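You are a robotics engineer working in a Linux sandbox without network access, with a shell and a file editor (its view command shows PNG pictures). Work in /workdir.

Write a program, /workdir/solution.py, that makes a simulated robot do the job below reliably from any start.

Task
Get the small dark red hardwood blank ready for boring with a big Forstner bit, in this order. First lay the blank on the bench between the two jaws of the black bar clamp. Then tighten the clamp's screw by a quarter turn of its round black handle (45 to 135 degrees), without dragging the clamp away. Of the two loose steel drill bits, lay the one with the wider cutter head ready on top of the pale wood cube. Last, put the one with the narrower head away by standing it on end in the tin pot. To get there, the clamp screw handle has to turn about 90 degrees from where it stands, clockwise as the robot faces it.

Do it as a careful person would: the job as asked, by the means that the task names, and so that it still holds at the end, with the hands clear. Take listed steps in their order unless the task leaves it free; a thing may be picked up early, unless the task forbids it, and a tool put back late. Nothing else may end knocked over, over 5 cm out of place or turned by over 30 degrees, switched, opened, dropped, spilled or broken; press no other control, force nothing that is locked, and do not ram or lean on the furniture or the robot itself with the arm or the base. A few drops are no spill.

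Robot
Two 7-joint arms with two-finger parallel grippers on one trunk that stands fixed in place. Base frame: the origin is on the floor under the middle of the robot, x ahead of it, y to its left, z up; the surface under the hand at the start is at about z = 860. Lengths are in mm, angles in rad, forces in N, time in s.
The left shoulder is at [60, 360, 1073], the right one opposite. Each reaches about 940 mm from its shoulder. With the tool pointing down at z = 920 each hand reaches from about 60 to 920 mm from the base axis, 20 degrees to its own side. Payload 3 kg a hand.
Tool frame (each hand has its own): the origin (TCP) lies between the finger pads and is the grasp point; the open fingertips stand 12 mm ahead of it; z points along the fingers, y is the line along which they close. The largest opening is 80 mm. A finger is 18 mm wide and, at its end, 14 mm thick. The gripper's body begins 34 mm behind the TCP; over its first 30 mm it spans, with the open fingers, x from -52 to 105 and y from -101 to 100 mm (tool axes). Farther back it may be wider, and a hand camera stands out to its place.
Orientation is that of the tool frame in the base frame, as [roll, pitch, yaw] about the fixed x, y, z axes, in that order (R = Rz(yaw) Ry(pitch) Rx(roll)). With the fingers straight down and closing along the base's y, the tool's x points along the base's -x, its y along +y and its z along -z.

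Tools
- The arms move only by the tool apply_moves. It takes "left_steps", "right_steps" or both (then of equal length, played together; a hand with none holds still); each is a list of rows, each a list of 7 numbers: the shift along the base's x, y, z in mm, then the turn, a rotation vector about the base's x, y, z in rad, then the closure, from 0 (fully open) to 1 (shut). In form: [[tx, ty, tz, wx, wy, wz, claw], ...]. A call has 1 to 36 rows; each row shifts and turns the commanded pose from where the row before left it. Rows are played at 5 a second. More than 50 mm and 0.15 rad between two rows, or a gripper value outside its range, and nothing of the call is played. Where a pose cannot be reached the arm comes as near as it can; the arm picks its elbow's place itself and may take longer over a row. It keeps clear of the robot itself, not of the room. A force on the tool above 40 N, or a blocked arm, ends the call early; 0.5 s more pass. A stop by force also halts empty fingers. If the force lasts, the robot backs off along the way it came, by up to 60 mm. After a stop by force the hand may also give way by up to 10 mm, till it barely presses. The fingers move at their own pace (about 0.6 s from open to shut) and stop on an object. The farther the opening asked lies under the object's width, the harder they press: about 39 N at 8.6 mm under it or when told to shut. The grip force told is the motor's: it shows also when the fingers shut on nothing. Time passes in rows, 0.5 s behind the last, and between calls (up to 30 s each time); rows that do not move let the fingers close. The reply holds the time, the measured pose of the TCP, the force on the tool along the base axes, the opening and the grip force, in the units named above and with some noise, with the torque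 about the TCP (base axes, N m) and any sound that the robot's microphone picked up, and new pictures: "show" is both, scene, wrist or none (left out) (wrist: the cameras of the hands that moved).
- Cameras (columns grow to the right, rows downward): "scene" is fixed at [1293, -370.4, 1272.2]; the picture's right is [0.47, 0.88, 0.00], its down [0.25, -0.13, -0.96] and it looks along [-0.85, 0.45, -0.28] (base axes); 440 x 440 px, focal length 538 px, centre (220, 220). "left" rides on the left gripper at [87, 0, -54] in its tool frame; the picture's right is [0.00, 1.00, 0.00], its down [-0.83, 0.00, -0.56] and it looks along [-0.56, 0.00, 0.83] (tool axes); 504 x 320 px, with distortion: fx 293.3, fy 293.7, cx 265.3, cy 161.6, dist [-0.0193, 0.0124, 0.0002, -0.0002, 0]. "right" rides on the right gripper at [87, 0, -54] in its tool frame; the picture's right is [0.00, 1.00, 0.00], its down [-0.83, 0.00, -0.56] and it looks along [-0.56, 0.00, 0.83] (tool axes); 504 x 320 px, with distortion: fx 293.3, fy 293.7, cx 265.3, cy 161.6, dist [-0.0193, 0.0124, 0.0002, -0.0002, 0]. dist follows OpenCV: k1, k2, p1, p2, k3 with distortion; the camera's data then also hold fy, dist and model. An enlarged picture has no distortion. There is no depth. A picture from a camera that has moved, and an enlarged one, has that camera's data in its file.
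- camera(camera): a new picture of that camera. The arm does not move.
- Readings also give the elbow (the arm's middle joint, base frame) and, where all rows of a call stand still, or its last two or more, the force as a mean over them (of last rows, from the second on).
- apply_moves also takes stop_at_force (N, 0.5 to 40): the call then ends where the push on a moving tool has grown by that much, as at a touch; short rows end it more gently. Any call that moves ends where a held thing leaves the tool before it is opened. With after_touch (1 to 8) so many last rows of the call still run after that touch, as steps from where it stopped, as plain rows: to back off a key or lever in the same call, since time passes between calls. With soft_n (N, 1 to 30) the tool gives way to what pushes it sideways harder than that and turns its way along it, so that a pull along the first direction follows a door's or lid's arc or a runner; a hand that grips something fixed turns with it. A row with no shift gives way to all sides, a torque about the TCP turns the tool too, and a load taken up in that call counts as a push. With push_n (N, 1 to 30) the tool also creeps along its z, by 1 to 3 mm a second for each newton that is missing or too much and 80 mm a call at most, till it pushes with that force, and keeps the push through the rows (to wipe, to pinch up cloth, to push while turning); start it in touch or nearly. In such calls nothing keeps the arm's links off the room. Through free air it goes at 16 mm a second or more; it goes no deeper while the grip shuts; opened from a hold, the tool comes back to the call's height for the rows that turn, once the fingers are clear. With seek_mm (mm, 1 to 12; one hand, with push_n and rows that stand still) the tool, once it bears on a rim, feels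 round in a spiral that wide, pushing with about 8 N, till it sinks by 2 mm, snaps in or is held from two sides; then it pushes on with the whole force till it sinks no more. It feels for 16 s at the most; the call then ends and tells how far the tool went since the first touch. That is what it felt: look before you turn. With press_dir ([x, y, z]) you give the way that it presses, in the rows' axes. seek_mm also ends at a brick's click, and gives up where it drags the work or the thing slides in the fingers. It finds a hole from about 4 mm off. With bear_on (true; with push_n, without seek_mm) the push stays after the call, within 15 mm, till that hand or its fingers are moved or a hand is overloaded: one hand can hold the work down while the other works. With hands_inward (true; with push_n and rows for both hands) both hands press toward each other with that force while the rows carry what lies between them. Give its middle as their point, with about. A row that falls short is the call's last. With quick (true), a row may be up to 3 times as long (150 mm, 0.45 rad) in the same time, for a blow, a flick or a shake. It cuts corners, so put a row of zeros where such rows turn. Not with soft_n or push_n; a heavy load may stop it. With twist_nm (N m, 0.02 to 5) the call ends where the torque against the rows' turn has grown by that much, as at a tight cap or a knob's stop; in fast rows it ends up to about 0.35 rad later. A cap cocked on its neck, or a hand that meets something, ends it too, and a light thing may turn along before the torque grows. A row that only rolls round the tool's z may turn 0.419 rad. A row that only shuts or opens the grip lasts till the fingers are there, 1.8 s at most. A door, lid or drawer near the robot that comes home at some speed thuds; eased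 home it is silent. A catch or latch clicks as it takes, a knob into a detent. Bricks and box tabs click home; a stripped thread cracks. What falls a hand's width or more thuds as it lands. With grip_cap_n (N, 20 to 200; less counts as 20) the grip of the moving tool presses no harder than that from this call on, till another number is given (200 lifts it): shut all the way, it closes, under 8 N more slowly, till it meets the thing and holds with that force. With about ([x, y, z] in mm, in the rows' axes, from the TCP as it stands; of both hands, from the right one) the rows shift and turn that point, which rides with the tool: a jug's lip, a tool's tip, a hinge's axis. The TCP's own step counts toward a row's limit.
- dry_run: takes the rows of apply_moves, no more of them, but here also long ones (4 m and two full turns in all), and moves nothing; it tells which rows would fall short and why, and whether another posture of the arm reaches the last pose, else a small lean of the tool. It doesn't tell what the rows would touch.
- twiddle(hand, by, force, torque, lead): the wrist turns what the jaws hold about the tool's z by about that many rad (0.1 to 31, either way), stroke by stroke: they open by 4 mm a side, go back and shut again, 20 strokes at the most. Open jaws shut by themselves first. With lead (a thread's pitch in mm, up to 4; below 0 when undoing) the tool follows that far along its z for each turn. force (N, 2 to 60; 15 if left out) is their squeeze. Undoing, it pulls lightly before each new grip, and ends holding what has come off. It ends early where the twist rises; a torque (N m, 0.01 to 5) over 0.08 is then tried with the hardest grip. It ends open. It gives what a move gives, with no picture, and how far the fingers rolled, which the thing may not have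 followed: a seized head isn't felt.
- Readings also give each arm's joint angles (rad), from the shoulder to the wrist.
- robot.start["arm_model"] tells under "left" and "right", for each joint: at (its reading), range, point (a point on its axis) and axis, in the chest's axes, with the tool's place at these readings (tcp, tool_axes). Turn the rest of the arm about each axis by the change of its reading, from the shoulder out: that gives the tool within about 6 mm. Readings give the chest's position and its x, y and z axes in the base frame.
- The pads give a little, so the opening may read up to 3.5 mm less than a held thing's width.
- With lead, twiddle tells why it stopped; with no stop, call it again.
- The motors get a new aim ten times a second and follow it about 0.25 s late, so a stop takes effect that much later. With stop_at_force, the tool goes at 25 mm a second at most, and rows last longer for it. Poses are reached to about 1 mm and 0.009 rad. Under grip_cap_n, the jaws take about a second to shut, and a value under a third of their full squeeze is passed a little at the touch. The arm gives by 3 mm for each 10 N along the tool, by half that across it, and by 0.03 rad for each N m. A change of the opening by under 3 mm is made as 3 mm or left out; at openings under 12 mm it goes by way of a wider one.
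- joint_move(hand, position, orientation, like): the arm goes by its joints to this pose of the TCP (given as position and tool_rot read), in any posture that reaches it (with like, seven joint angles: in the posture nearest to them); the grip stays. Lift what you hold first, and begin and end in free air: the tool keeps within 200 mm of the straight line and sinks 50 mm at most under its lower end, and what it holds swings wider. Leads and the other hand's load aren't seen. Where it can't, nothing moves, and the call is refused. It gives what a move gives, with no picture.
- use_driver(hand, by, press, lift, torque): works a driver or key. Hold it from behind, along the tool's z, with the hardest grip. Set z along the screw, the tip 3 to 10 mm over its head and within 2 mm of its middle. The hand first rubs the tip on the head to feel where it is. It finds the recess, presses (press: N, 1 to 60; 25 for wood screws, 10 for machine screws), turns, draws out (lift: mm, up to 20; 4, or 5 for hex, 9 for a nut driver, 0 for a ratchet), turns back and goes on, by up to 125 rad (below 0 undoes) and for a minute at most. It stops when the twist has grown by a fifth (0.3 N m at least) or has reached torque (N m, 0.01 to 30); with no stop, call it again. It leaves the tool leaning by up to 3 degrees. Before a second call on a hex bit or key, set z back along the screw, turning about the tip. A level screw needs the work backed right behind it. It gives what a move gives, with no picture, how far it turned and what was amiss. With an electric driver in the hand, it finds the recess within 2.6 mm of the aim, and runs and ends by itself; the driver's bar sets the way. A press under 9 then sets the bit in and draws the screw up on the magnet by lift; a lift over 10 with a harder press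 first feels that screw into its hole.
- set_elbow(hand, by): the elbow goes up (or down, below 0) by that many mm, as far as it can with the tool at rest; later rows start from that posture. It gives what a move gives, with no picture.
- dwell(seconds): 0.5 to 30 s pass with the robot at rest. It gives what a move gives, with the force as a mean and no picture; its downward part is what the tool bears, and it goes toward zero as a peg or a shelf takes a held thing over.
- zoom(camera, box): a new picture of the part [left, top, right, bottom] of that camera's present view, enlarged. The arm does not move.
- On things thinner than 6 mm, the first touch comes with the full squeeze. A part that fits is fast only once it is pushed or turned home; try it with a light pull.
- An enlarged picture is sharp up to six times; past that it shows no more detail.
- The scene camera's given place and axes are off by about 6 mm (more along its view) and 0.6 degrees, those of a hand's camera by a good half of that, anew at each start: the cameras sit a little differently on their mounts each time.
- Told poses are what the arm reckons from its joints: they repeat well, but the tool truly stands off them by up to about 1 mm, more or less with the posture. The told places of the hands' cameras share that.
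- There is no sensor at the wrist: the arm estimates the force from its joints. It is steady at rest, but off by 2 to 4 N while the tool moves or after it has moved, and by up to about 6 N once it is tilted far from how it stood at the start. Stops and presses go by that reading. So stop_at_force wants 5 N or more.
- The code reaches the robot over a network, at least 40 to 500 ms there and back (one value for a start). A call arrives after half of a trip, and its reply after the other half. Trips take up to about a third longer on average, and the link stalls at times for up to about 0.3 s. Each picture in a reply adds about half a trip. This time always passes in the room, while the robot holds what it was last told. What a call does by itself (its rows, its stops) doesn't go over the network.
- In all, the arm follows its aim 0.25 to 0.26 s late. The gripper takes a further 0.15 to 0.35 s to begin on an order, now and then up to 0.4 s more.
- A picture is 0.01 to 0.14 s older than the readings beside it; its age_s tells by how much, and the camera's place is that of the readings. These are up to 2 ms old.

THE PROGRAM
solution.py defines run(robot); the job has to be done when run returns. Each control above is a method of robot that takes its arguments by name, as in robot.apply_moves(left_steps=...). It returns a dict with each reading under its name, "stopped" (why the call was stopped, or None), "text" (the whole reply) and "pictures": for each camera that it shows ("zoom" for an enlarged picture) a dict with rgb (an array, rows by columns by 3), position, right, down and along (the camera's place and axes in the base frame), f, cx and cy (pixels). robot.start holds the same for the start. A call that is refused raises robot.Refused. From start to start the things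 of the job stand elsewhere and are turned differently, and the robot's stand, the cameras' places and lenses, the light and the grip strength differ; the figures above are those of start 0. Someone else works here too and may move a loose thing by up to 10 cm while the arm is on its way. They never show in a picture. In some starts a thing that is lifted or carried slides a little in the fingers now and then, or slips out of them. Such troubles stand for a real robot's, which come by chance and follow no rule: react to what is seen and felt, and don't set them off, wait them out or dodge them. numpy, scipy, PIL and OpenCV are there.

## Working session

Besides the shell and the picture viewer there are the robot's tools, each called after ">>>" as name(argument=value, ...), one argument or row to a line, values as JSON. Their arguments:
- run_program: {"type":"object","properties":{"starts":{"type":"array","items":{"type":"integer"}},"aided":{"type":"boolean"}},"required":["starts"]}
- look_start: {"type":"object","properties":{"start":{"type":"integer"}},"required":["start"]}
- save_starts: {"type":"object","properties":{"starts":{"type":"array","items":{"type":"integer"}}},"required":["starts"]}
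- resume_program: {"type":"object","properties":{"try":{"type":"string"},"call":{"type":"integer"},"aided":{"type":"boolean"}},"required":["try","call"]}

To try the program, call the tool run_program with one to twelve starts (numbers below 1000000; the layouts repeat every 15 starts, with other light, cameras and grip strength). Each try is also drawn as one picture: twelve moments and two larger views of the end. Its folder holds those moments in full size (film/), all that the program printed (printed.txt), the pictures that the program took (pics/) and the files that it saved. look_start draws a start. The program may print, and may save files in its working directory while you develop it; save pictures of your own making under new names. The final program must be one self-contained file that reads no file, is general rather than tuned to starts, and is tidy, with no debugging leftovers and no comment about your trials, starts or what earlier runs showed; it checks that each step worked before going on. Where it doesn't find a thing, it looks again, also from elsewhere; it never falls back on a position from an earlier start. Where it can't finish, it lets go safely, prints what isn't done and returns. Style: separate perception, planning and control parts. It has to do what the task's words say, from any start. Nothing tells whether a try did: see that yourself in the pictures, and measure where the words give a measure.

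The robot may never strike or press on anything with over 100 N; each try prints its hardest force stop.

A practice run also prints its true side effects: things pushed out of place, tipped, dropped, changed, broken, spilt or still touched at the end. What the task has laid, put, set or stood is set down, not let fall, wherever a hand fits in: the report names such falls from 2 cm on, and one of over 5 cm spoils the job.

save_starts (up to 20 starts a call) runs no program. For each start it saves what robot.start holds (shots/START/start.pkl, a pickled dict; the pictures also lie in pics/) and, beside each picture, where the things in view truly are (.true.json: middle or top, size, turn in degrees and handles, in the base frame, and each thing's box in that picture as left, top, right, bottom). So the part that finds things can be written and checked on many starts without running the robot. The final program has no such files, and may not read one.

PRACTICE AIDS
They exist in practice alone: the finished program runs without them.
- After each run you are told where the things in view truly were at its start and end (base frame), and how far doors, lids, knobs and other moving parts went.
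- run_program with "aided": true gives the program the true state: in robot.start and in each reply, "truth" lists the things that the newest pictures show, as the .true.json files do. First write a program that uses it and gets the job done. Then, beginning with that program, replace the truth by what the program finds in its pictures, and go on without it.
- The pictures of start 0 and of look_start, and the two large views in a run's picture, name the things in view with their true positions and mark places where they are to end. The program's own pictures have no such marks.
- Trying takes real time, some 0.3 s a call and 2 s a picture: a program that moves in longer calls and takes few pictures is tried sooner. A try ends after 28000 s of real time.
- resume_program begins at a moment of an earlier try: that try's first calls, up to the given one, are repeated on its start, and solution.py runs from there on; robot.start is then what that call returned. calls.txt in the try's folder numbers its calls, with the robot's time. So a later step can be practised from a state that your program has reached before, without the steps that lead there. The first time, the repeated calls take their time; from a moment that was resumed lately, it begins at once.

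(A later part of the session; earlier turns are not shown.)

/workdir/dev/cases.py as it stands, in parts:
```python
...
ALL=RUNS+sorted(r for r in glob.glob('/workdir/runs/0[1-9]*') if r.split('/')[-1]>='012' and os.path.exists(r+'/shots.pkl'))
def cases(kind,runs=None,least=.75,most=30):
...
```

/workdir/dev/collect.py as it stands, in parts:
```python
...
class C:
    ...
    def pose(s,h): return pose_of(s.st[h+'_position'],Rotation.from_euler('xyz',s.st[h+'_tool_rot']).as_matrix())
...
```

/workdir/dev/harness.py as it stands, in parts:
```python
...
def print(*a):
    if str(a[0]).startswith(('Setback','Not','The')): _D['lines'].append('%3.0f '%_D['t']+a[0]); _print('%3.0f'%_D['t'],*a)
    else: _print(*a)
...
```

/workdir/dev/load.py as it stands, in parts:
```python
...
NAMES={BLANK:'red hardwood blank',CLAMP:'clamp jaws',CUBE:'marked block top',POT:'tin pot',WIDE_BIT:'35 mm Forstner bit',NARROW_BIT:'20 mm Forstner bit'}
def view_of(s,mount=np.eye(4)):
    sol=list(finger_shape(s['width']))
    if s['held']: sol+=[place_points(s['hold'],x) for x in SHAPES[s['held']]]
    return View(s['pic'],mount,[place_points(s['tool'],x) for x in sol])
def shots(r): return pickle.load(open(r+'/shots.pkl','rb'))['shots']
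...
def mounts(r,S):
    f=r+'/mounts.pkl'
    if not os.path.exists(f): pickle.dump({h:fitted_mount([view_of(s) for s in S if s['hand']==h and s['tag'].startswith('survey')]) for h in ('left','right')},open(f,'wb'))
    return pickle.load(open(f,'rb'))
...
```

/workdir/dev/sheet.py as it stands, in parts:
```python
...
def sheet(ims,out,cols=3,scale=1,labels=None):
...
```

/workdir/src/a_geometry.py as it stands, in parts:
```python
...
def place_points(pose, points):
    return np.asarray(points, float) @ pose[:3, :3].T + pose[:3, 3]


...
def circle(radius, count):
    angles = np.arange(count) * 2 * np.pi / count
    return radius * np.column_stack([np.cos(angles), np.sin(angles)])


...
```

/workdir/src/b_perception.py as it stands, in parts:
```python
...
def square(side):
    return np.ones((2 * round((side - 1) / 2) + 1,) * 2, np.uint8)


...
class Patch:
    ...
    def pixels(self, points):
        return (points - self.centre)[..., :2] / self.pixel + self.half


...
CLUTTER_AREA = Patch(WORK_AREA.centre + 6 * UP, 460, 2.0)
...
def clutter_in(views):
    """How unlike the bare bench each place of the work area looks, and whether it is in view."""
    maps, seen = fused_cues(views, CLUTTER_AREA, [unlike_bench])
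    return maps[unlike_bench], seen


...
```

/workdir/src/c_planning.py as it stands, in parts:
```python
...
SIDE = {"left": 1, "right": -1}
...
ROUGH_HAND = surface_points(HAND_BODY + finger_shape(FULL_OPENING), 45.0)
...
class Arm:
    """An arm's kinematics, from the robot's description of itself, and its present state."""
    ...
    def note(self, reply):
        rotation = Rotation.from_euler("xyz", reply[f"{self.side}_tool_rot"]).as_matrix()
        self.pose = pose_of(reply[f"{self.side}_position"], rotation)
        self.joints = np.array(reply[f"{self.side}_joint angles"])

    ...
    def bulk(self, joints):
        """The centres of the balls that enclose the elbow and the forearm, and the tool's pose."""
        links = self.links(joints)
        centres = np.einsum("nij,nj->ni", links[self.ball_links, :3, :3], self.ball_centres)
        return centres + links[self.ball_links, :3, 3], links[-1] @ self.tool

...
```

```bash
cd /workdir && cat src/d_control.py dev/harness.py
```

```text
# ======================================================================================
# Control
# ======================================================================================

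MOST_ROWS = 36
MOST_SETBACKS, MOST_STAGES, MOST_STROKES = 14, 70, 10
QUARTER_TURN, ENOUGH_TURN = 90 * DEG, 78 * DEG
FEELING_FORCE, SETTING_FORCE = 10, 8


class Setback(Exception):
    """Something went otherwise than planned, and the stage can be tried again."""


class Hand:
    """Drives one arm with its gripper and its camera."""

    def __init__(self, robot, side, layout):
        self.robot, self.side, self.layout = robot, side, layout
        self.arm = Arm(side, robot.start)
        self.mount = np.eye(4)
        self.opening = self.width = FULL_OPENING
        self.load = None
        self.parked = False

    def command(self, rows):
        closure = 1 - self.opening / FULL_OPENING
        return {f"{self.side}_steps": [[*map(float, row), closure] for row in rows]}

    def rows_to(self, poses, length, angle):
        return [row for start, end in zip([self.arm.pose, *poses], poses) for row in strides(start, end, length, angle)]

    def note(self, reply):
        """Take over the readings of a reply; tell why the call was stopped, if it was."""
        self.arm.note(reply)
        self.width = reply[f"{self.side}_width"]
        if self.load and self.width < self.load.width - 6:
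            kind, self.load = self.load.kind, None
            raise Setback(f"the {kind} has slipped out of the fingers")
        return reply["stopped"]

    def follow(self, poses, stride=40, **options):
        """Move through these poses; tell why the arm was stopped, if it was."""
        self.parked = False
        rows = self.rows_to(poses, stride, 0.13)
        for first in range(0, len(rows), MOST_ROWS):
            stopped = self.note(self.robot.apply_moves(**self.command(rows[first:first + MOST_ROWS]), **options))
            if stopped:
                return stopped
        return None

    def move(self, poses, stride=40):
        """Move through free air."""
        stopped = self.follow(poses, stride)
        if stopped or norm(step_between(self.arm.pose, poses[-1])[0]) > 8:
            raise Setback(f"the {self.side} arm fell short: {stopped or 'out of reach'}")

    def travel(self, goal):
        way = self.layout.way(self.arm, goal, self.load)
        if not np.isfinite(way.cost):
            raise Setback(f"the {self.side} arm has no clear way")
        self.move(way.poses)

    def feel_down(self, goal, force):
        """Go down to `goal`; tell how far above it something was touched, or None."""
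        if self.follow([goal], 8, stop_at_force=force):
            return self.arm.pose[2, 3] - goal[2, 3]
        return None

    def grip(self, opening):
        self.opening = opening
        self.note(self.robot.apply_moves(**self.command([np.zeros(6)] * 2)))

    def seize(self, tool, width, opening):
        """Come down around a thing of this width from above, and shut the fingers on it."""
        self.opening = opening
        self.travel(hover(tool))
        touched = self.feel_down(tool, FEELING_FORCE)
        if touched is not None:
            if touched > 4:
                raise Setback("the fingers met something on their way down")
            self.follow([shifted(self.arm.pose, 1.5 * UP)])
        self.grip(0)
        if not width - 5 < self.width < width + 3:
            found = self.width
            self.grip(opening)
            raise Setback(f"the fingers shut to {found:.0f} mm instead of {width:.0f} mm")

    def set_down(self, place):
        """Lower the load until it rests at about this place."""
        touched = self.feel_down(shifted(place, -8 * UP), SETTING_FORCE)
        if touched is None or touched > 26:
            raise Setback(f"the {self.load.kind} did not come to rest at the height of its place")

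    def release(self):
        load, self.load = self.load, None
        self.grip(load.width + LET_GO)
        self.move([shifted(self.arm.pose, 30 * UP)], 10)

    def withdraw(self):
        """Rise clear of the things, with the load if there still is one."""
        self.grip(self.opening if self.load else min(FULL_OPENING, max(self.opening, self.width + LET_GO)))
        self.follow([hover(self.arm.pose, self.load)], 20)

    def park(self):
        """Go out of the way, and into the rest posture, from which the arm's ways are planned."""
        if self.parked:
            return
        pose = self.arm.park_pose()
        self.move(self.layout.way(self.arm, pose, self.load).poses)
        if np.abs(self.arm.joints - REST_POSTURE).max() > 0.2:
            orientation = Rotation.from_matrix(pose[:3, :3]).as_euler("xyz")
            self.note(self.robot.joint_move(hand=self.side, position=pose[:3, 3].tolist(),
                                            orientation=orientation.tolist(), like=REST_POSTURE))
        self.parked = True

    def look(self):
        picture = self.robot.camera(camera=self.side)["pictures"][self.side]
        solids = finger_shape(self.width) + (solids_of(*self.load[:2]) if self.load else [])
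        return View(picture, self.mount, [place_points(self.arm.pose, solid) for solid in solids])

    def way_to_look(self, point, away, yaw, pitches, aside=0.0):
        options = self.arm.viewpoints(point, away, yaw, pitches, self.load, aside)
        return self.layout.best_way(self.arm, options, self.load)

    def look_at(self, *sight):
        way = self.way_to_look(*sight)
        if way is None:
            raise Setback(f"the {self.side} hand can't get a view")
        self.move(way.poses)
        return self.look()


class Job:
    """Works through the task's steps, always taking the first one that is not seen to be done."""

    def __init__(self, robot):
        self.robot = robot
        self.layout = Layout()
        self.hands = {side: Hand(robot, side, self.layout) for side in ("right", "left")}
        self.last_known = {}        # where each thing was last seen, held or put
        self.errand = None          # what the load is being carried for
        self.turned = 0.0           # of the handle
        self.stroke = 0.0           # the hand's roll on the handle since the studs were last seen
        self.studs = None           # their angle then
        self.surveyed = self.inspected = False

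    # The order of the work

    def remaining(self):
        """The steps that are not done: (wording, the things needed, the stage that does it)."""
        def transfer(wording, kind):
            errand = ERRANDS[kind]
            return has_arrived(self.layout, errand), wording, (errand.target, kind), partial(self.fetch, errand)

        steps = [transfer("lay the blank between the jaws", BLANK),
                 (self.turned > ENOUGH_TURN, "turn the clamp's handle", (CLAMP,), self.tighten),
                 transfer("lay the wide bit on the cube", WIDE_BIT),
                 transfer("stand the narrow bit in the pot", NARROW_BIT)]
        return [step[1:] for step in steps if not step[0]]

    def next_stage(self):
        if not self.surveyed:
            return self.survey
        if self.carrier():
            return self.deliver
        for _, needed, stage in self.remaining()[:1]:
            missing = [kind for kind in needed if kind not in self.layout.things]
            return partial(self.seek, missing[0]) if missing else stage
        return None if self.inspected else self.inspect

    def work(self):
        setbacks, shaken = 0, False
        for _ in range(MOST_STAGES):
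            try:
                stage = self.recover if shaken else self.next_stage()
                shaken = False
                if stage is None:
                    return
                stage()
            except (Setback, self.robot.Refused) as setback:
                print(f"Setback: {setback}.")
                setbacks, shaken = setbacks + 1, True
                if setbacks > MOST_SETBACKS:
                    return

    def recover(self):
        self.robot.dwell(seconds=2)
        for hand in self.hands.values():
            if not hand.parked:
                if self.errand and not hand.load and self.errand.kind not in self.layout.things:
                    self.last_known[self.errand.kind] = resting(self.errand.kind, *hand.arm.pose[:2, 3], 0)
                    self.errand = None
                hand.withdraw()

    def inspect(self):
        """Have the earlier steps looked at again, now that the last one is done."""
        self.inspected = True
        for kind in (CLAMP, BLANK, WIDE_BIT):
            self.forget(kind)

    def finish(self):
        """Put down what is still held, and take the hands out of the way."""
        for hand in self.hands.values():
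            for _ in range(3):
                try:
                    if not hand.parked:
                        hand.withdraw()
                    if hand.load:
                        self.put(hand, Errand(hand.load.kind, None, [], free_places))
                    hand.park()
                    break
                except (Setback, self.robot.Refused) as setback:
                    print(f"Setback: {setback}.")

    # The hands

    def carrier(self):
        return next((hand for hand in self.hands.values() if hand.load), None)

    def use(self, hand=None):
        """Park the other hand, or both."""
        for other in sorted(self.hands.values(), key=lambda other: other.side):
            if other is not hand:
                other.park()
        return hand

    def arms(self):
        return [hand.arm for hand in self.hands.values()]

    # Keeping track of the things

    def remember(self, kind, pose):
        self.layout.things[kind] = self.last_known[kind] = pose

    def forget(self, kind):
        self.layout.things.pop(kind, None)

    def recognise(self, views, kind, reach, level=BENCH):
        """Look for a thing in the views, within `reach` of its last known place."""
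        expected = self.last_known.get(kind)
        centre = np.array([*(WORK_AREA.centre if expected is None else expected[:3, 3])[:2], level])
        others = self.layout.solids(skip=(kind, CUBE) if level > BENCH else (kind,))
        pose = find([view.without(others) for view in views], kind, centre, reach, expected)
        if pose is not None:
            self.remember(kind, pose)
        return pose is not None

    def recognise_anywhere(self, views, kind, reach):
        """The same, but a bit that was last known near its target is first sought on or in that."""
        target = ERRANDS[kind].target if kind in BITS else None
        if {kind, target} <= self.last_known.keys() and distance(self.last_known[kind], self.last_known[target]) < 70:
            if self.recognise(views, target, reach):
                pose = self.layout.things[target]
                if target == CUBE and self.recognise(views, kind, 50, BENCH + CUBE_HEIGHT):
                    return True
                if target == POT and detail_in_pot(views[-1], pose) > 30:
                    self.remember(kind, pose @ frame((0, 0, POT_HEIGHT / 2 + 1), pitch=np.pi / 2))
                    return True
        return self.recognise(views, kind, reach)

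    def confirm(self, view, kind):
        """Bring a thing's pose up to date from a view that should show it."""
        if not self.recognise([view], kind, 130):
            self.forget(kind)
            raise Setback(f"the {kind} is not where it was")

    def chart_clutter(self, views):
        known = self.layout.solids()
        clutter, seen = clutter_in([view.without(known) for view in views])
        self.layout.clutter = np.where(seen > 0, clutter, self.layout.clutter).astype(np.float32)

    def survey(self):
        """Look over the whole bench with both cameras, and find all the things."""
        views = []
        for hand in self.hands.values():
            self.use(hand)
            own = []
            for lookout in ([PRESS_LOOKOUT] if hand.side == "left" else []) + hand.arm.lookouts():
                way = self.layout.way(hand.arm, lookout, hand.load)
                if np.isfinite(way.cost):
                    hand.move(way.poses)
                    own.append(hand.look())
                    if lookout is PRESS_LOOKOUT and self.layout.press is None:
                        self.layout.press = find_press(own[-1])
            if not self.surveyed:
                hand.mount = fitted_mount(own)
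                for view in own:
                    view.camera = view.told @ hand.mount
            views += own
        self.surveyed = True
        for kind in (CLAMP, CUBE, POT, BLANK, WIDE_BIT, NARROW_BIT):
            settled = kind in BITS and has_arrived(self.layout, ERRANDS[kind])
            carried = self.carrier() and self.carrier().load.kind == kind
            if not settled and not carried and not self.recognise(views, kind, 400):
                self.forget(kind)
        self.chart_clutter(views)

    def overlook(self, point, away, swivel):
        """A view from straight above a point, by the hand that has the easier way there."""
        ways = []
        for hand in self.hands.values():
            way = hand.way_to_look(point, away, hand.arm.swing_and_yaw(hand.arm.pose)[1] + swivel, (34, 24, 44))
            if way:
                ways.append((way.cost + 3 * hand.parked, hand, way))
        if not ways:
            raise Setback("neither hand can get a view")
        _, hand, way = min(ways, key=by_cost)
        self.use(hand)
        if not hand.load:
            hand.opening = FULL_OPENING
        hand.move(way.poses)
        return hand.look()

    def seek(self, kind):
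        """Look for a thing at its last known place, then around it from other sides, then everywhere."""
        views = []
        if kind in self.last_known:
            point = self.last_known[kind][:3, 3] + (UP * HEIGHT[kind] if kind in (CUBE, POT) else 0)
            for away, swivel, reach in ((330 if kind == CLAMP else 230, 0, 130), (380, 1.5, 220), (380, 1.5, 220)):
                views.append(self.overlook(point, away, swivel))
                if self.recognise_anywhere(views, kind, reach):
                    return
        self.survey()
        if kind not in self.layout.things:
            raise Setback(f"the {kind} is nowhere to be seen")

    # Carrying

    def fetch(self, errand):
        """Pick a thing up in a way that lets the hand put it where it belongs."""
        kind = errand.kind
        self.use()
        plan = best_plan(self.layout, self.arms(), errand)
        if plan is None and kind == NARROW_BIT:
            errand = Errand(kind, None, list(bit_grasps(kind)), partial(handy_places, self.arms()))
            plan = best_plan(self.layout, self.arms(), errand)
        if plan is None:
            self.surveyed = False
            raise Setback(f"there is no room to take the {kind} to its place")
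        hand = self.hands[plan.arm.side]
        for _ in range(3):
            before = self.layout.things[kind]
            tool = before @ plan.grasp.pose
            pitch = np.degrees(np.arcsin(tool[2, 0]))
            view = hand.look_at(before[:3, 3], 180, yaw_of(tool @ FINGERS_DOWN), (pitch, 20))
            self.confirm(view, kind)
            self.chart_clutter([view])
            plan = best_plan(self.layout, [hand.arm], errand)
            if plan is None:
                raise Setback(f"there is no room to take the {kind} as it lies now")
            if distance(self.layout.things[kind], before) < 15:
                break
        grasp, tool = plan.grasp, self.layout.things[kind] @ plan.grasp.pose
        self.forget(kind)
        try:
            hand.seize(tool, grasp.width, grasp.opening)
        except Setback:
            self.layout.failed_grips.append(tool)
            raise
        hand.load, self.errand = Load(kind, inv(grasp.pose), grasp.width), errand
        hand.move([hover(hand.arm.pose, hand.load)], 25)

    def way_to_place(self, hand, errand):
        way = self.layout.best_way(hand.arm, place_options(self.layout, hand.arm, errand, hand.load), hand.load)
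        if way is None:
            raise Setback(f"there is no clear way to the place of the {errand.kind}")
        return way

    def deliver(self):
        """Look at the target once more, and put the load there."""
        hand, errand = self.carrier(), self.errand
        target = errand.target
        if target and target not in self.layout.things:
            self.seek(target)
            return
        self.use(hand)
        if target:
            place, before = self.way_to_place(hand, errand).poses[-1], self.layout.things[target]
            if target == POT:
                sight = 220, np.arctan2(place[1, 2], place[0, 2]), (-5, -15, -25, -35), 65
            else:
                sight = 230 if target == CLAMP else 200, yaw_of(place @ FINGERS_DOWN), (np.degrees(np.arcsin(place[2, 0])), 15)
            self.confirm(hand.look_at(before[:3, 3] + UP * HEIGHT[target] * (target != CLAMP), *sight), target)
            if distance(self.layout.things[target], before) > 15:
                return
        self.put(hand, errand)

    def put(self, hand, errand):
        way = self.way_to_place(hand, errand)
        place = way.poses[-1]
        hand.move(way.poses[:-1])
        try:
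            if errand.target == POT:
                self.lower_into_pot(hand, place)
            else:
                hand.set_down(place)
        except Setback:
            self.forget(errand.target)
            raise
        self.last_known[errand.kind], self.errand = place @ hand.load.hold, None
        hand.release()

    def lower_into_pot(self, hand, place):
        """Dip the bit's end in, see that the pot is around it, and go down as far as the hand can."""
        touched = hand.feel_down(shifted(place, 65 * UP), SETTING_FORCE)
        if touched is not None or rim_offset(hand.look(), self.layout.things[POT]) > 10:
            raise Setback("the bit's end is not in the pot's mouth")
        touched = hand.feel_down(place, SETTING_FORCE)
        if touched is not None and touched > 8:
            raise Setback("the bit met something on its way into the pot")

    # The handle

    def tighten(self):
        """Turn the handle stroke by stroke, and read from its studs how far it has come."""
        self.use()
        grips = handle_grips(self.layout, self.arms())
        if not grips:
            self.surveyed = False
            raise Setback("there is no room to grip the handle")
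        _, arm, grip = grips[0]
        hand, clamp = self.hands[arm.side], None
        hand.opening = HANDLE_OPENING
        for _ in range(MOST_STROKES):
            seen = self.layout.things[CLAMP] if clamp is None else clamp
            view = hand.look_at(place_points(seen, (np.mean(HANDLE_STUDS_X), 0, SCREW_HEIGHT)), 215,
                                yaw_of(seen @ grip @ FINGERS_DOWN), (0, 15))
            self.confirm(view, CLAMP)
            if distance(self.layout.things[CLAMP], seen) > 15:
                self.forget(BLANK)
                return
            self.read_studs(view)
            if self.turned > ENOUGH_TURN:
                return
            middles = [handle_pose(pose, grip, 0) for pose in (seen, self.layout.things[CLAMP])]
            if clamp is None or distance(*middles) > 4:
                clamp = self.layout.things[CLAMP]
            half = min(STROKE, (QUARTER_TURN - self.turned) / 2)
            hand.seize(handle_pose(clamp, grip, -half), 2 * HANDLE_RADIUS, HANDLE_OPENING)
            self.stroke += 2 * half
            hand.move([handle_pose(clamp, grip, roll) for roll in np.linspace(-half, half, 6)[1:]])
            hand.grip(HANDLE_OPENING)
        raise Setback("the handle does not follow the fingers")

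    def read_studs(self, view):
        """Add what the handle has turned by; where the studs don't tell, the hand's roll does."""
        angle, clarity = stud_angle(view, self.layout.things[CLAMP])
        change = self.stroke
        if clarity < 0.45:
            angle = None if self.studs is None else self.studs + change
        elif self.studs is not None:
            change += wrapped(angle - self.studs - change, np.pi / 2)
        self.turned, self.studs, self.stroke = self.turned + change, angle, 0.0


def run(robot):
    job = Job(robot)
    job.work()
    job.finish()
    undone = [wording for wording, _, _ in job.remaining()]
    print(f"Not done, or not seen to be done: {'; '.join(undone)}." if undone else "The job is done.")


# ---- development harness
import pickle, time as _time, traceback
_NAMES={BLANK:'red hardwood blank',CLAMP:'clamp jaws',CUBE:'marked block top',POT:'tin pot',WIDE_BIT:'35 mm Forstner bit',NARROW_BIT:'20 mm Forstner bit'}
_D=dict(shots=[],log=[],T={},tag='',t=0,job=None,lines=[])
def _say(*a,loud=False):
    line='%3.0f '%_D['t']+' '.join(str(x) for x in a); _D['lines'].append(line)
    if loud: print(line)
class _Robot:
    def __init__(s,r): s._r=r; s.start=r.start; s.Refused=r.Refused
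    def __getattr__(s,n):
        def call(**k):
            r=getattr(s._r,n)(**k); _D['t']=r.get('time',_D['t'])
            for t in r.get('truth',[]):
                if t['name'] in _NAMES.values() and t['name'] in _D['T']:
                    o=_D['T'][t['name']]; d=np.subtract(t.get('centre',t.get('top')),o.get('centre',o.get('top')))
                    if norm(d)>4 and t['name'] in (_NAMES[CLAMP],_NAMES[CUBE],_NAMES[POT]): _say('TRUTH moved',t['name'],d,loud=True)
                _D['T'][t['name']]=t
            if n=='camera': _D['pic']=list(r['pictures'].values())[0]; _D['seen']=[t['name'] for t in r.get('truth',[])]
            else:
                _D['log'].append((n,k,{a:b for a,b in r.items() if a not in('pictures','truth')}))
                if r.get('stopped'): _say('stop',r['stopped'][:90],loud='as much as was asked' not in r['stopped'])
                for w in ('leant','thud','click','sound','slid'):
                    if w in r['text']: i=r['text'].index(w); _say('TEXT',repr(r['text'][max(0,i-40):i+50]),loud=True); break
            return r
        return call
def _wrap(cls,name,before=None,after=None):
    f=getattr(cls,name)
    def g(s,*a,**k):
        if before: before(s,*a)
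        r=f(s,*a,**k)
        if after: after(s,r,*a)
        return r
    setattr(cls,name,g)
def _stage(n):
    def b(s,*a):
        _D['tag']=n+' '+(str(a[0].kind if isinstance(a[0],Errand) else a[0]) if a and not isinstance(a[0],Hand) else s.errand.kind if s.errand else ''); _say('STAGE',_D['tag'])
    return b
for _n in ('survey','seek','fetch','deliver','tighten','recover','inspect','finish','put'): _wrap(Job,_n,_stage(_n))
def _looked(h,v):
    _D['shots'].append(dict(tag=_D['tag'],hand=h.side,pic=_D['pic'],truth=dict(_D['T']),seen=_D['seen'],tool=h.arm.pose,q=h.arm.joints,width=h.width,held=h.load and h.load.kind,hold=h.load and h.load.hold,things=dict(h.layout.things),mount=h.mount,time=_D['t']))
    _say('shot',len(_D['shots'])-1,h.side,h.arm.pose[:3,3].round(),np.round(h.arm.joints,1))
    if h.load and _NAMES[h.load.kind] in _D['seen']:
        t=_D['T'][_NAMES[h.load.kind]]; P=h.arm.pose@h.load.hold; d=place_points(inv(P),t['centre'])-(0,0,10.5*(h.load.kind==BLANK))
        _say('  in hand',h.load.kind,d.round(1),'tilt',t['tilt'],'width',h.width,loud=norm(d)>4.5)
_wrap(Hand,'look',after=_looked)
def _rem(s,r,kind,pose):
    t=_D['T'].get(_NAMES[kind]); e=''
    if t: d=pose[:2,3]-t.get('centre',t.get('top'))[:2]; e=d.round(1)
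    _say('  found',kind,pose[:3,3].round(),round(yaw_of(pose)/DEG),'err',e,loud=bool(t) and norm(d)>(10 if kind==CLAMP else 6) and pose[2,0]>-.9)
_wrap(Job,'remember',after=_rem)
_wrap(Job,'read_studs',after=lambda s,r,v:_say('  turned %.0f'%(s.turned/DEG),'clarity %.2f'%stud_angle(v,s.layout.things[CLAMP])[1],_D['T'].get('clamp screw handle',{}).get('now')))
_wrap(Job,'survey',after=lambda s,r:_say('  press',None if s.layout.press is None else (s.layout.press[:2,3].round(),round(yaw_of(s.layout.press)/DEG)),_D['T'].get('Forstner bit',{}).get('centre'),loud=s.layout.press is None))
_wrap(Hand,'seize',after=lambda s,r,*a:_say('  seized',s.width))
_wrap(Hand,'feel_down',after=lambda s,r,*a:_say('  touched',r and round(r,1)))
def _fn(name,fmt):
    f=globals()[name]
    def g(*a,**k):
        t=_time.process_time(); r=f(*a,**k); _say('   ',name,fmt(r,*a),'%.1fs'%(_time.process_time()-t)); return r
    globals()[name]=g
_fn('rated',lambda r,v,k,*a:'%s %.2f %s'%(k,r[0],r[1][:2,3].round()))
_fn('rim_offset',lambda r,*a:round(r,1)); _fn('detail_in_pot',lambda r,*a:round(r))
_fn('best_plan',lambda r,*a:r and '%s cost %.1f %s %s w%d o%d'%(r.arm.side,r.cost,r.grasp.pose[:3,3].round(),r.grasp.pose[:3,2].round(2),r.grasp.width,r.grasp.opening))
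_run=run
_print=print
def print(*a):
    if str(a[0]).startswith(('Setback','Not','The')): _D['lines'].append('%3.0f '%_D['t']+a[0]); _print('%3.0f'%_D['t'],*a)
    else: _print(*a)
def run(robot):
    try: _run(_Robot(robot))
    finally:
        open('trace.txt','w').write('\n'.join(_D['lines'])+'\n')
        pickle.dump(dict(shots=_D['shots'],log=_D['log'],start={k:v for k,v in robot.start.items() if k!='pictures'}),open('shots.pkl','wb'))
```

```bash
cd /workdir && cat dev/load.py dev/cases.py dev/v_cube.py dev/v_pot.py dev/show.py dev/plantest.py; ls runs runs/* | head -80
```

```text
import pickle,sys,glob,time
sys.path.insert(0,'/workdir/dev')
from sheet import sheet
exec(open('/workdir/src/a_geometry.py').read()+open('/workdir/src/b_perception.py').read())
NAMES={BLANK:'red hardwood blank',CLAMP:'clamp jaws',CUBE:'marked block top',POT:'tin pot',WIDE_BIT:'35 mm Forstner bit',NARROW_BIT:'20 mm Forstner bit'}
def view_of(s,mount=np.eye(4)):
    sol=list(finger_shape(s['width']))
    if s['held']: sol+=[place_points(s['hold'],x) for x in SHAPES[s['held']]]
    return View(s['pic'],mount,[place_points(s['tool'],x) for x in sol])
def shots(r): return pickle.load(open(r+'/shots.pkl','rb'))['shots']
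RUNS=sorted(glob.glob('/workdir/runs/008_*')+glob.glob('/workdir/runs/010_*'))
np.set_printoptions(suppress=True,linewidth=170)
import os
def mounts(r,S):
    f=r+'/mounts.pkl'
    if not os.path.exists(f): pickle.dump({h:fitted_mount([view_of(s) for s in S if s['hand']==h and s['tag'].startswith('survey')]) for h in ('left','right')},open(f,'wb'))
    return pickle.load(open(f,'rb'))
def err(kind,P,T):
    d=place_points(inv(T),P[:3,3])[:2]; per=LOOKS[kind].period
    return np.r_[d, wrapped(yaw_of(P)-yaw_of(T),per)/DEG if per else 0]

def run_of(st): return sorted(glob.glob('/workdir/runs/*_start%s'%st))[-1]
def vw(S,i):
    s=S[i]; m=[x['mount'] for x in S if x['hand']==s['hand']][-1]
    return view_of(s,m)
# cases: (run, index, class, view, true pose, level) for a kind, with all other things masked by their true poses
exec(open('/workdir/dev/load.py').read())
def truth_things(S,i):
    out={}
    for k,n in NAMES.items():
        s=S[i]; t=s['truth'].get(n) or next((x['truth'][n] for x in S[i:] if n in x['truth']),None)
        if s['held']==k or t is None: continue
        if n not in s['seen'] and k in (BLANK,*BITS) and i>6: 
            if k in s['things']: out[k]=s['things'][k]
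            continue
        c=t.get('centre',t.get('top')); y=t['yaw']*DEG+np.pi*(k==CLAMP); lev=BENCH
        if k in BITS:
            if c[2]>900 and k==NARROW_BIT: continue
            lev=BENCH+CUBE_HEIGHT*(c[2]>920)
            known=[x['things'][k] for x in S[i:]+S[i::-1] if k in x['things'] and norm(x['things'][k][:3,3]-c)<7]
            if not known: continue
            y=yaw_of(known[0])
        out[k]=resting(k,c[0],c[1],y,lev)@frame((0,-2*(k==CLAMP),0))
    return out
ALL=RUNS+sorted(r for r in glob.glob('/workdir/runs/0[1-9]*') if r.split('/')[-1]>='012' and os.path.exists(r+'/shots.pkl'))
def cases(kind,runs=None,least=.75,most=30):
    for r in runs or ALL:
        S=shots(r); M=mounts(r,S) if 'mount' not in S[0] else {h:[x['mount'] for x in S if x['hand']==h][-1] for h in ('left','right')}
        for i,s in enumerate(S[:most]):
            if s['pic']['f']>400 or s['tag']=='half pot' or s['tag']=='put narrow bit': continue
            T=truth_things(S,i)
            if kind not in T: continue
            P=T[kind]; lev=BENCH+CUBE_HEIGHT*(P[2,3]>920)
            cam=s['tool']@CAMERA_IN_TOOL; c=place_points(inv(cam),P[:3,3]+UP*LOOKS[kind].height*(kind not in BITS))
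            if c[2]<50 or abs(c[0]/c[2])>.8 or abs(c[1]/c[2])>.5: continue
            v=view_of(s,M[s['hand']]).without([x for k in T if k!=kind and not (k==CUBE and lev>BENCH) for x in solids_of(k,T[k])])
            if likeness([v],kind,P,lev)[1]<least: continue
            v.tones=v.tones.astype(np.float16).astype(np.float32)
            yield r.split('start')[1]+':%d'%i,('far' if c[2]>290 else 'near'),v,P,lev
def compare(kind,variants,C,fit=False):
    base=LOOKS[kind]
    for name,layers in variants.items():
        LOOKS[kind]=base._replace(layers=layers); line=name.ljust(12)
        for cl in ('near','far'):
            R=[]
            for tag,c,v,P,lev in C:
                if c!=cl: continue
                Q=refined([v],kind,P,lev) if fit else P
                R.append((likeness([v],kind,Q,lev)[0],distance(P,Q),tag))
            R.sort(); a=np.array([x[:2] for x in R]); w=max(R,key=lambda x:x[1])
            line+=' | %s %d %s %s'%(cl,len(R),np.percentile(a[:,0],[0,10,50]).round(2),R[0][2])+(' err %s %s'%(np.percentile(a[:,1],[50,90,100]).round(1),w[2]) if fit else '')
        print(line,flush=True)
    LOOKS[kind]=base
exec(open('dev/cases.py').read())
C=list(cases(CUBE,least=.6))
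def mk(mode,k=1.5,lo=.011,span=2.2):
    def eg(tones,pixel):
        light, red, blue = cv2.split(tones)
        pale = ramp(light, -0.6, -0.35) * ramp(-blue, -0.15, -0.08) * ramp(blue, -0.3, -0.15)
        T=lambda x: thin(blur(x,.6/pixel),5/pixel)
        if mode=='mix': lines=T(red-blue/2-light/4)
        if mode=='min': lines=np.minimum(T(red-blue/2-light/4),T(-light+red/3)*.7)
        if mode=='light': lines=T(-light+red/3-blue/2)*.6
        if mode=='min2': lines=np.minimum(T(red-blue/2)*1.3,T(-light)*.8)
        lines=blur(np.minimum(lines,.1)*pale,1.5/pixel); b=bridged(lines,9/pixel)
        t=max(lo,k*np.percentile(b[pale>.9],35)) if k and (pale>.9).any() else lo
        return ramp(b,t,t*span)
    def pn(tones,pixel):
        orange = ramp(tones[..., 1] - tones[..., 2], 0.12, 0.3) * ramp(-tones[..., 2], 0.03, 0.12)
        return np.maximum(eg(tones, pixel), orange)
    return [(eg, [SHAPES[CUBE][0][4:]], 0.5), (pn, SHAPES[CUBE], 0.5)]
if __name__=='__main__':
  V={'base':LOOKS[CUBE].layers}
  for m in ('mix','min','min2','light'):
    for k in (0,1.3,1.8): V['%s %.1f'%(m,k)]=mk(m,k)
  compare(CUBE,V,C)
exec(open('dev/cases.py').read())
C=list(cases(POT,least=.6))
top=[SHAPES[POT][0][24:]]
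def tin(a,b): return lambda t,p: ramp(t[...,2],a,b)*ramp(t[...,1],-.4,-.25)
def tin2(a,b): return lambda t,p: ramp(t[...,2]-t[...,1]/2,a,b)
def either(a,b): return lambda t,p: np.maximum(ramp(t[...,2],a,b),ramp(-t[...,0],.6,1.0))
V={'base':LOOKS[POT].layers}
for a,b in ((.03,.15),(.05,.2),(.06,.12)):
    V['tin %s'%b]=[(tin(a,b),top,.6),(black,top,.4)]; V['tin2 %s'%b]=[(tin2(a,b+.04),top,.6),(black,top,.4)]; V['eith %s'%b]=[(either(a,b),top,.6),(black,top,.4)]
compare(POT,V,C,True)
import sys,pickle,cv2,numpy as np
sys.path.insert(0,'/workdir/dev')
from sheet import sheet
import glob
ims=[];lab=[]
for a in sys.argv[1:]:
    st,idx=a.split(':'); r=sorted(glob.glob('/workdir/runs/*_start'+st))[-1]; S=pickle.load(open(r+'/shots.pkl','rb'))['shots']
    for i in idx.split(','): ims.append(np.ascontiguousarray(S[int(i)]['pic']['rgb'][:,:,::-1])); lab.append(st+':'+i+' '+S[int(i)]['tag'])
sheet(ims,'/tmp/a.png',3,1,lab)
import json,time,sys,pickle
exec(''.join(open('src/'+f).read() for f in ('a_geometry.py','b_perception.py','c_planning.py')))
NAMES={BLANK:'red hardwood blank',CLAMP:'clamp jaws',CUBE:'marked block top',POT:'tin pot',WIDE_BIT:'35 mm Forstner bit',NARROW_BIT:'20 mm Forstner bit'}
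def setup(s):
    T={t['name']:t for c in ['scene','left','right'] for t in json.load(open(f'shots/{s}/pics/000_{c}.true.json'))['things']}
    st=pickle.load(open(f'shots/{s}/start.pkl','rb')); L=Layout(); L.clutter[:]=0
    for k,n in NAMES.items():
        t=T[n]; c=t.get('centre',t.get('top')); y={CLAMP:t['yaw']+180,WIDE_BIT:-30,NARROW_BIT:-13.5}.get(k,t['yaw'])*DEG
        L.things[k]=resting(k,c[0],c[1],y)
    tb=[t for n,t in T.items() if 'table' in n]
    c=tb[0].get('centre',tb[0].get('top')) if tb else None
    L.press=resting(PRESS,c[0]+1,c[1]-133,np.pi/2) if tb else None
    arms=[Arm(h,st) for h in ('right','left')]
    for a in arms:
        q=np.array(REST_POSTURE)
        for _ in range(30): q,_=a.toward(q,a.park_pose())
        a.joints,a.pose=q,a.park_pose()
    return L,arms
if __name__=='__main__':
  for s in range(int(sys.argv[1]),15,2):
    L,arms=setup(s); out=[]
    if s==0: print([a.joints.round(2) for a in arms])
    w=None; o=[]
    for P in [PRESS_LOOKOUT]+arms[1].lookouts(): w=L.way(arms[1],P,None,w); o.append('%.1f'%w.cost)
    w=None
    for P in arms[0].lookouts(): w=L.way(arms[0],P,None,w); o.append('%.1f'%w.cost)
    out.append(('nopress ' if L.press is None else '')+' '.join(o))
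    for kind,e in ERRANDS.items():
        t=time.time(); p=best_plan(L,arms,e); t=time.time()-t
        if not p: out.append(kind+' NONE'); continue
        out.append('%s c%.1f %s %s w%d %.1fs'%(p.arm.side[0],p.cost,p.grasp.pose[:3,3].round().astype(int),p.grasp.pose[:2,2].round(1),p.grasp.width,t))
        if kind==BLANK: out.append(str([(a[1].side[0],round(float(a[0]),1)) for a in handle_grips(L,arms)[:1]]))
        L.things[kind]=p.place@inv(p.grasp.pose)
    print(s,' | '.join(out),flush=True)
runs:
002_start1
003_start0
004_start0
005_start0
006_start0
006_start2
007_start0
008_start11
008_start4
008_start7
009_start4
010_start16
010_start17
010_start19
010_start21
010_start23
011_start4
012_start34
013_start30
013_start31
013_start33
013_start35
013_start37
013_start39
013_start41
013_start43

runs/002_start1:
pics

runs/003_start0:
calls.txt
film
film.png
pics
printed.txt
shots.pkl
solution.py

runs/004_start0:
calls.txt
film
film.png
pics
printed.txt
shots.pkl
solution.py

runs/005_start0:
calls.txt
film
film.png
pics
printed.txt
shots.pkl
solution.py

runs/006_start0:
calls.txt
film
film.png
pics
printed.txt
shots.pkl
solution.py

runs/006_start2:
calls.txt
film
film.png
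pics
printed.txt
shots.pkl
solution.py

runs/007_start0:
calls.txt
film
film.png
```

```bash
cd /workdir && cp -r src src_v1 && grep -n -B6 -A8 "Setback" runs/013_start41/trace.txt | cut -c1-200 | head -50; python3 - <<'E'
import pickle,numpy as np
D=pickle.load(open('runs/013_start41/shots.pkl','rb'))
for i,(n,k,r) in enumerate(D['log']):
    if r.get('stopped') and 'other arm' in r['stopped']:
        print(i,n,r['text'][:1500]); print(np.sum(k['left_steps'],axis=0).round(2)); print(D['log'][i-1][2]['left_position'])
E
cat runs/013_start34/printed.txt 2>/dev/null| head; cat runs/013_start41/printed.txt | head -30
```

```text
128-249   found clamp [587.  85. 860.] 1 err [ 1.2 -2.6]
129-249 STAGE seek blank
130-251 shot 23 left [561.  50. 996.] [ 1.3  0.3 -0.6  2.  -0.5  1.  -1.2]
131-251     rated blank 0.43 [585.  82.] 0.1s
132-251   found blank [585.  82. 860.] 179 err [-0.2 -0.4]
133-251 STAGE seek wide bit
134:254 Setback: the left arm fell short: out of reach.
135-254 STAGE recover 
136-257 STAGE seek wide bit
137-258 shot 24 left [ 486. -167. 1072.] [ 1.4  0.6 -0.5  1.3 -0.3  1.5 -1.2]
138-258     rated cube 0.31 [ 507. -144.] 0.4s
139-258   found cube [ 507. -144.  860.] 84 err [0.8 0. ]
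140-258     rated wide bit 0.36 [ 509. -142.] 0.3s
141-258   found wide bit [ 509. -142.  938.] 39 err [ 0.1 -0.6]
142-258 STAGE finish 
254 Setback: the left arm fell short: out of reach.
268 The job is done.
```

```bash
cd /workdir && python3 - <<'E'
import pickle,numpy as np
np.set_printoptions(suppress=True,linewidth=170)
D=pickle.load(open('runs/013_start41/shots.pkl','rb'))
for i,(n,k,r) in enumerate(D['log']):
    if 'other arm' in r['text']:
        print(i,n,r['text'][:1400]); print(np.sum(k['left_steps'],axis=0).round(2)); print(D['log'][i-1][2]['left_position'])
E
cat dev/sum.py; python3 dev/sum.py 2>/dev/null | head -30
```

```text
78 apply_moves time: 253.5
left_position: [486.2, -167.3, 1071.5]
left_tool_rot: [-3.136, -0.592, 0.916]
left_ft_force: [-0.8, 0.0, -0.6]
left_ft_torque: [0.17, -0.13, -0.17]
left_width: 79.8
left_grip_force: 0.2
left_joint angles: [1.379, 0.604, -0.471, 1.311, -0.302, 1.477, -1.21]
left_elbow: [142.9, 132.0, 1291.0]
left hand out of reach, approached as far as the arm can: row 7 (row 7: the arm would meet the other arm; short by 9.0 mm and 0.0 rad)
right_position: [339.7, -390.1, 1200.4]
right_tool_rot: [3.136, 0.002, -3.135]
right_ft_force: [0.4, -0.3, 1.5]
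right_ft_torque: [0.07, 0.14, -0.08]
right_width: 80.0
right_grip_force: 0.0
right_joint angles: [-0.147, -0.888, 0.023, 2.489, 0.023, 1.539, -0.14]
right_elbow: [-131.0, -330.0, 1336.2]
left joints allow a turn about the tool's z of: [2.443, -0.873]
chest position: [0.1, 0.0, 1073.2]
chest axes: [[1.0, -0.0001, -0.0001], [0.0001, 1.0, 0.0], [0.0001, 0.0, 1.0]]
[ -77.54 -224.46   78.16   -0.     -0.     -0.      0.  ]
[561.4, 49.8, 996.5]
81 apply_moves time: 257.9
left_position: [486.4, -167.4, 1072.5]
left_tool_rot: [-3.138, -0.592, 0.916]
left_ft_force: [-1.2, -0.2, -1.1]
left_ft_torque: [0.23, -0.19, -0.21]
left_width: 79.8
left_grip_force: 0.1
left_joint angles: [1.379, 0.602, -0.471, 1.312, -0.302, 1.477, -1.21]
left_elbow: [142.0, 132.1, 1292.0]
left hand out of reach, approached as far as the arm can: row 1 (row 1: the arm would meet the other arm; short by 8.0 mm and 0.0 rad)
right_position: [339.7, -390.1, 1200.4]
right_tool_rot: [3.136, 0.002, -3.135]
right_ft_force: [0.4, -0.1, 1.3]
right_ft_torque: [0.04, 0.15, -0.09]
right_width: 80.0
right_grip_force: 0.1
right_joint angles: [-0.147, -0.888, 0.023, 2.489, 0.023, 1.539, -0.14]
right_elbow: [-131.0, -330.0, 1336.2]
left joints allow a turn about the tool's z of: [2.443, -0.873]
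chest position: [0.1, 0.0, 1073.2]
chest axes: [[1.0, 0.0, 0.0], [0.0, 1.0, 0.0], [0.0, 0.0, 1.0]]
[-2.54 -7.26  2.16 -0.   -0.   -0.    0.  ]
[486.4, -167.4, 1072.5]
import json,pickle,sys,glob
for s in range(15):
    th={}
    for c in ['scene','left','right']:
        for t in json.load(open(f'shots/{s}/pics/000_{c}.true.json'))['things']:
            th.setdefault(t['name']+str(t.get('centre',t.get('top'))),(t,[]))[1].append(c[0])
    st=pickle.load(open(f'shots/{s}/start.pkl','rb'))
    print('=====',s,st['left_position'],st['right_position'],st['pictures']['scene']['position'],st['pictures']['scene']['along'], st['pictures']['scene']['f'], st['chest position'])
    for k in sorted(th):
        t,c=th[k]
        print('  ',t['name'],t.get('centre',t.get('top')),t.get('size',''),t.get('yaw',''),t.get('tilt',''),t.get('axis',''),t.get('now',''),''.join(c))
===== 0 [488.9, 275.1, 1208.9] [608.7, -199.8, 1193.7] [1293.  -370.4 1272.2] [-0.8456  0.4547 -0.2796] 537.8 [0.0, -0.1, 1072.9]
   20 mm Forstner bit [713.0, 89.0, 868.0] [20.0, 20.0, 91.0] -90.0 94   slr
   35 mm Forstner bit [508.0, 58.0, 872.0] [35.0, 35.0, 91.0] -90.0 99   slr
   bar clamp [537.0, 216.0, 875.0] [274.0, 111.0, 30.0] 180.0 2   slr
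   clamp jaws [585.0, 186.0, 859.0] [100.0, 100.0] 180.0    slr
   clamp release tab [473.0, 238.0, 875.0]    [0.0, -0.03, 1.0] -0.0 slr
   clamp screw handle [427.0, 184.0, 874.0]    [1.0, 0.0, 0.0] 0.0 slr
   green marker [518.0, -157.0, 866.0] [12.0, 12.0, 128.0] -118.0 90   slr
   marked block top [465.0, -56.0, 925.0] [77.0, 76.0] -118.0    slr
   marked wood block [465.0, -56.0, 893.0] [77.0, 76.0, 66.0] -118.0 0   slr
   opener plate [577.0, -107.0, 861.0] [39.0, 37.0, 2.0] -70.0 0   slr
   opener plate [663.0, -57.0, 863.0] [39.0, 37.0, 2.0] -20.0 1   slr
   orange marker cap [606.0, -73.0, 866.0] [16.0, 14.0, 52.0] -169.0 90   slr
   red hardwood blank [600.0, 118.0, 870.0] [56.0, 22.0, 21.0] 24.0 0   slr
   sliding jaw [499.0, 231.0, 875.0]    [1.0, 0.0, 0.0] -0.0 slr
   swivel pad [528.0, 184.0, 874.0]    [1.0, 0.0, 0.0] 0.0 slr
   tin pot [897.0, -14.0, 910.0] [72.0, 72.0, 100.0] 67.0 0   slr
===== 1 [578.0, 298.7, 1213.4] [534.9, -122.2, 1237.3] [1142.2 -501.4 1292.9] [-0.6571  0.6937 -0.2949] 402.7 [-0.2, 0.0, 1073.0]
   20 mm Forstner bit [763.0, 39.0, 868.0] [20.0, 20.0, 91.0] -90.0 94   slr
   35 mm Forstner bit [558.0, 8.0, 872.0] [35.0, 35.0, 91.0] -90.0 99   slr
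   Forstner bit [690.0, 550.0, 1179.0]    [0.0, 0.0, -1.0] 0.0 slr
   clamp jaws [635.0, 136.0, 859.0] [100.0, 100.0] 180.0    slr
   clamp release tab [523.0, 187.0, 875.0]    [0.0, -0.03, 1.0] -0.0 slr
   clamp screw handle [477.0, 134.0, 874.0]    [1.0, 0.0, 0.0] 0.0 slr
   drill press lamp switch [711.0, 496.0, 1342.0]    [-1.0, 0.0, 0.0] -14.0 slr
   drill press power switch [669.0, 496.0, 1338.0]    [-1.0, 0.0, 0.0] -14.0 slr
   drill quill [690.0, 550.0, 1274.0]    [0.0, 0.0, -1.0] -0.0 slr
   drill table [689.0, 557.0, 1000.0]    [0.0, 0.0, 1.0] -0.0 slr
   marked block top [515.0, -106.0, 925.0] [77.0, 76.0] -118.0    slr
   marked wood block [515.0, -106.0, 893.0] [77.0, 76.0, 66.0] -118.0 0   slr
```

```bash
cd /workdir && python3 - <<'E'
import pickle,glob
exec(''.join(open('src/'+f).read() for f in ('a_geometry.py','b_perception.py','c_planning.py')))
from scipy.spatial.distance import cdist
np.set_printoptions(suppress=True,linewidth=170)
out=[]
for run in sorted(glob.glob('runs/01[23]_*')):
    D=pickle.load(open(run+'/shots.pkl','rb'))
    A={s:Arm(s,D['start']) for s in SIDE}
    for i,(n,k,r) in enumerate(D['log'][8:]):
        for a in A.values(): a.note(r)
        P=[place_points(a.pose,ROUGH_HAND) for a in A.values()]
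        B=[a.bulk(a.joints)[0] for a in A.values()]
        out.append((cdist(*P).min(), cdist(P[0],B[1]).min()-60,cdist(P[1],B[0]).min()-60,run[-2:],'other arm' in r['text'],A['left'].pose[:3,3].round(),A['right'].pose[:3,3].round()))
out.sort(key=lambda o:o[0])
for o in out[:14]: print(np.round(o[:3]),*o[3:])
E
```

```text
[ 35. 186.  85.] 34 False [ 481. -174. 1075.] [ 340. -390. 1200.]
[ 36. 186.  86.] 34 False [ 481. -174. 1075.] [ 340. -390. 1200.]
[ 53.  93. 199.] 30 False [ 340.  390. 1200.] [ 546.  189. 1095.]
[ 60. 181.  14.] 41 False [ 486. -167. 1072.] [ 340. -390. 1200.]
[ 60. 181.  14.] 41 False [ 486. -167. 1072.] [ 340. -390. 1200.]
[ 60. 181.  14.] 41 False [ 486. -167. 1072.] [ 340. -390. 1200.]
[ 60. 181.  14.] 41 True [ 486. -167. 1072.] [ 340. -390. 1200.]
[ 60. 182.  14.] 41 True [ 486. -167. 1072.] [ 340. -390. 1200.]
[ 71. 211. 106.] 43 False [ 534. -163. 1075.] [ 340. -390. 1200.]
[ 72. 212. 105.] 43 False [ 534. -162. 1075.] [ 340. -390. 1200.]
[ 73. 198.  37.] 31 False [ 495. -139. 1074.] [ 340. -390. 1200.]
[ 74. 198.  38.] 31 False [ 495. -139. 1074.] [ 340. -390. 1200.]
[ 82. 214.  36.] 33 False [ 541. -175. 1074.] [ 340. -390. 1200.]
[ 82. 214.  36.] 33 False [ 541. -175. 1074.] [ 340. -390. 1200.]
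```

```bash
cd /workdir && cat > dev/hull.py <<'E'
exec(open('dev/cases.py').read())
ims=[];lab=[]
for r in ALL[-9:]+ALL[:3]:
    S=shots(r); M=mounts(r,S) if 'mount' not in S[0] else {h:[x['mount'] for x in S if x['hand']==h][-1] for h in ('left','right')}
    V=[view_of(s,M[s['hand']]) for s in S[:8] if s['tag'].startswith('survey')]
    c,seen=clutter_in(V)
    bare = cv2.morphologyEx(np.uint8((c < 0.25) & (seen > 0)), cv2.MORPH_OPEN, square(7))
    contour = max(cv2.findContours(bare, cv2.RETR_EXTERNAL, cv2.CHAIN_APPROX_SIMPLE)[0], key=cv2.contourArea)
    im=cv2.cvtColor(np.uint8(255*(1-c)*(seen>0)),cv2.COLOR_GRAY2BGR); cv2.polylines(im,[cv2.convexHull(contour)],True,(0,0,255),2)
    for k,n in NAMES.items():
        t=next(s['truth'][n] for s in S if n in s['truth']); cv2.circle(im,tuple(CLUTTER_AREA.pixels(np.array(t.get('centre',t.get('top')),float)).astype(int)),4,(0,255,0),-1)
    ims.append(cv2.resize(im,(346,346),interpolation=cv2.INTER_AREA)); lab.append(r[-7:])
sheet(ims,'/tmp/a.png',4,1,lab)
E
python3 dev/hull.py
```

```text
(no output)
```

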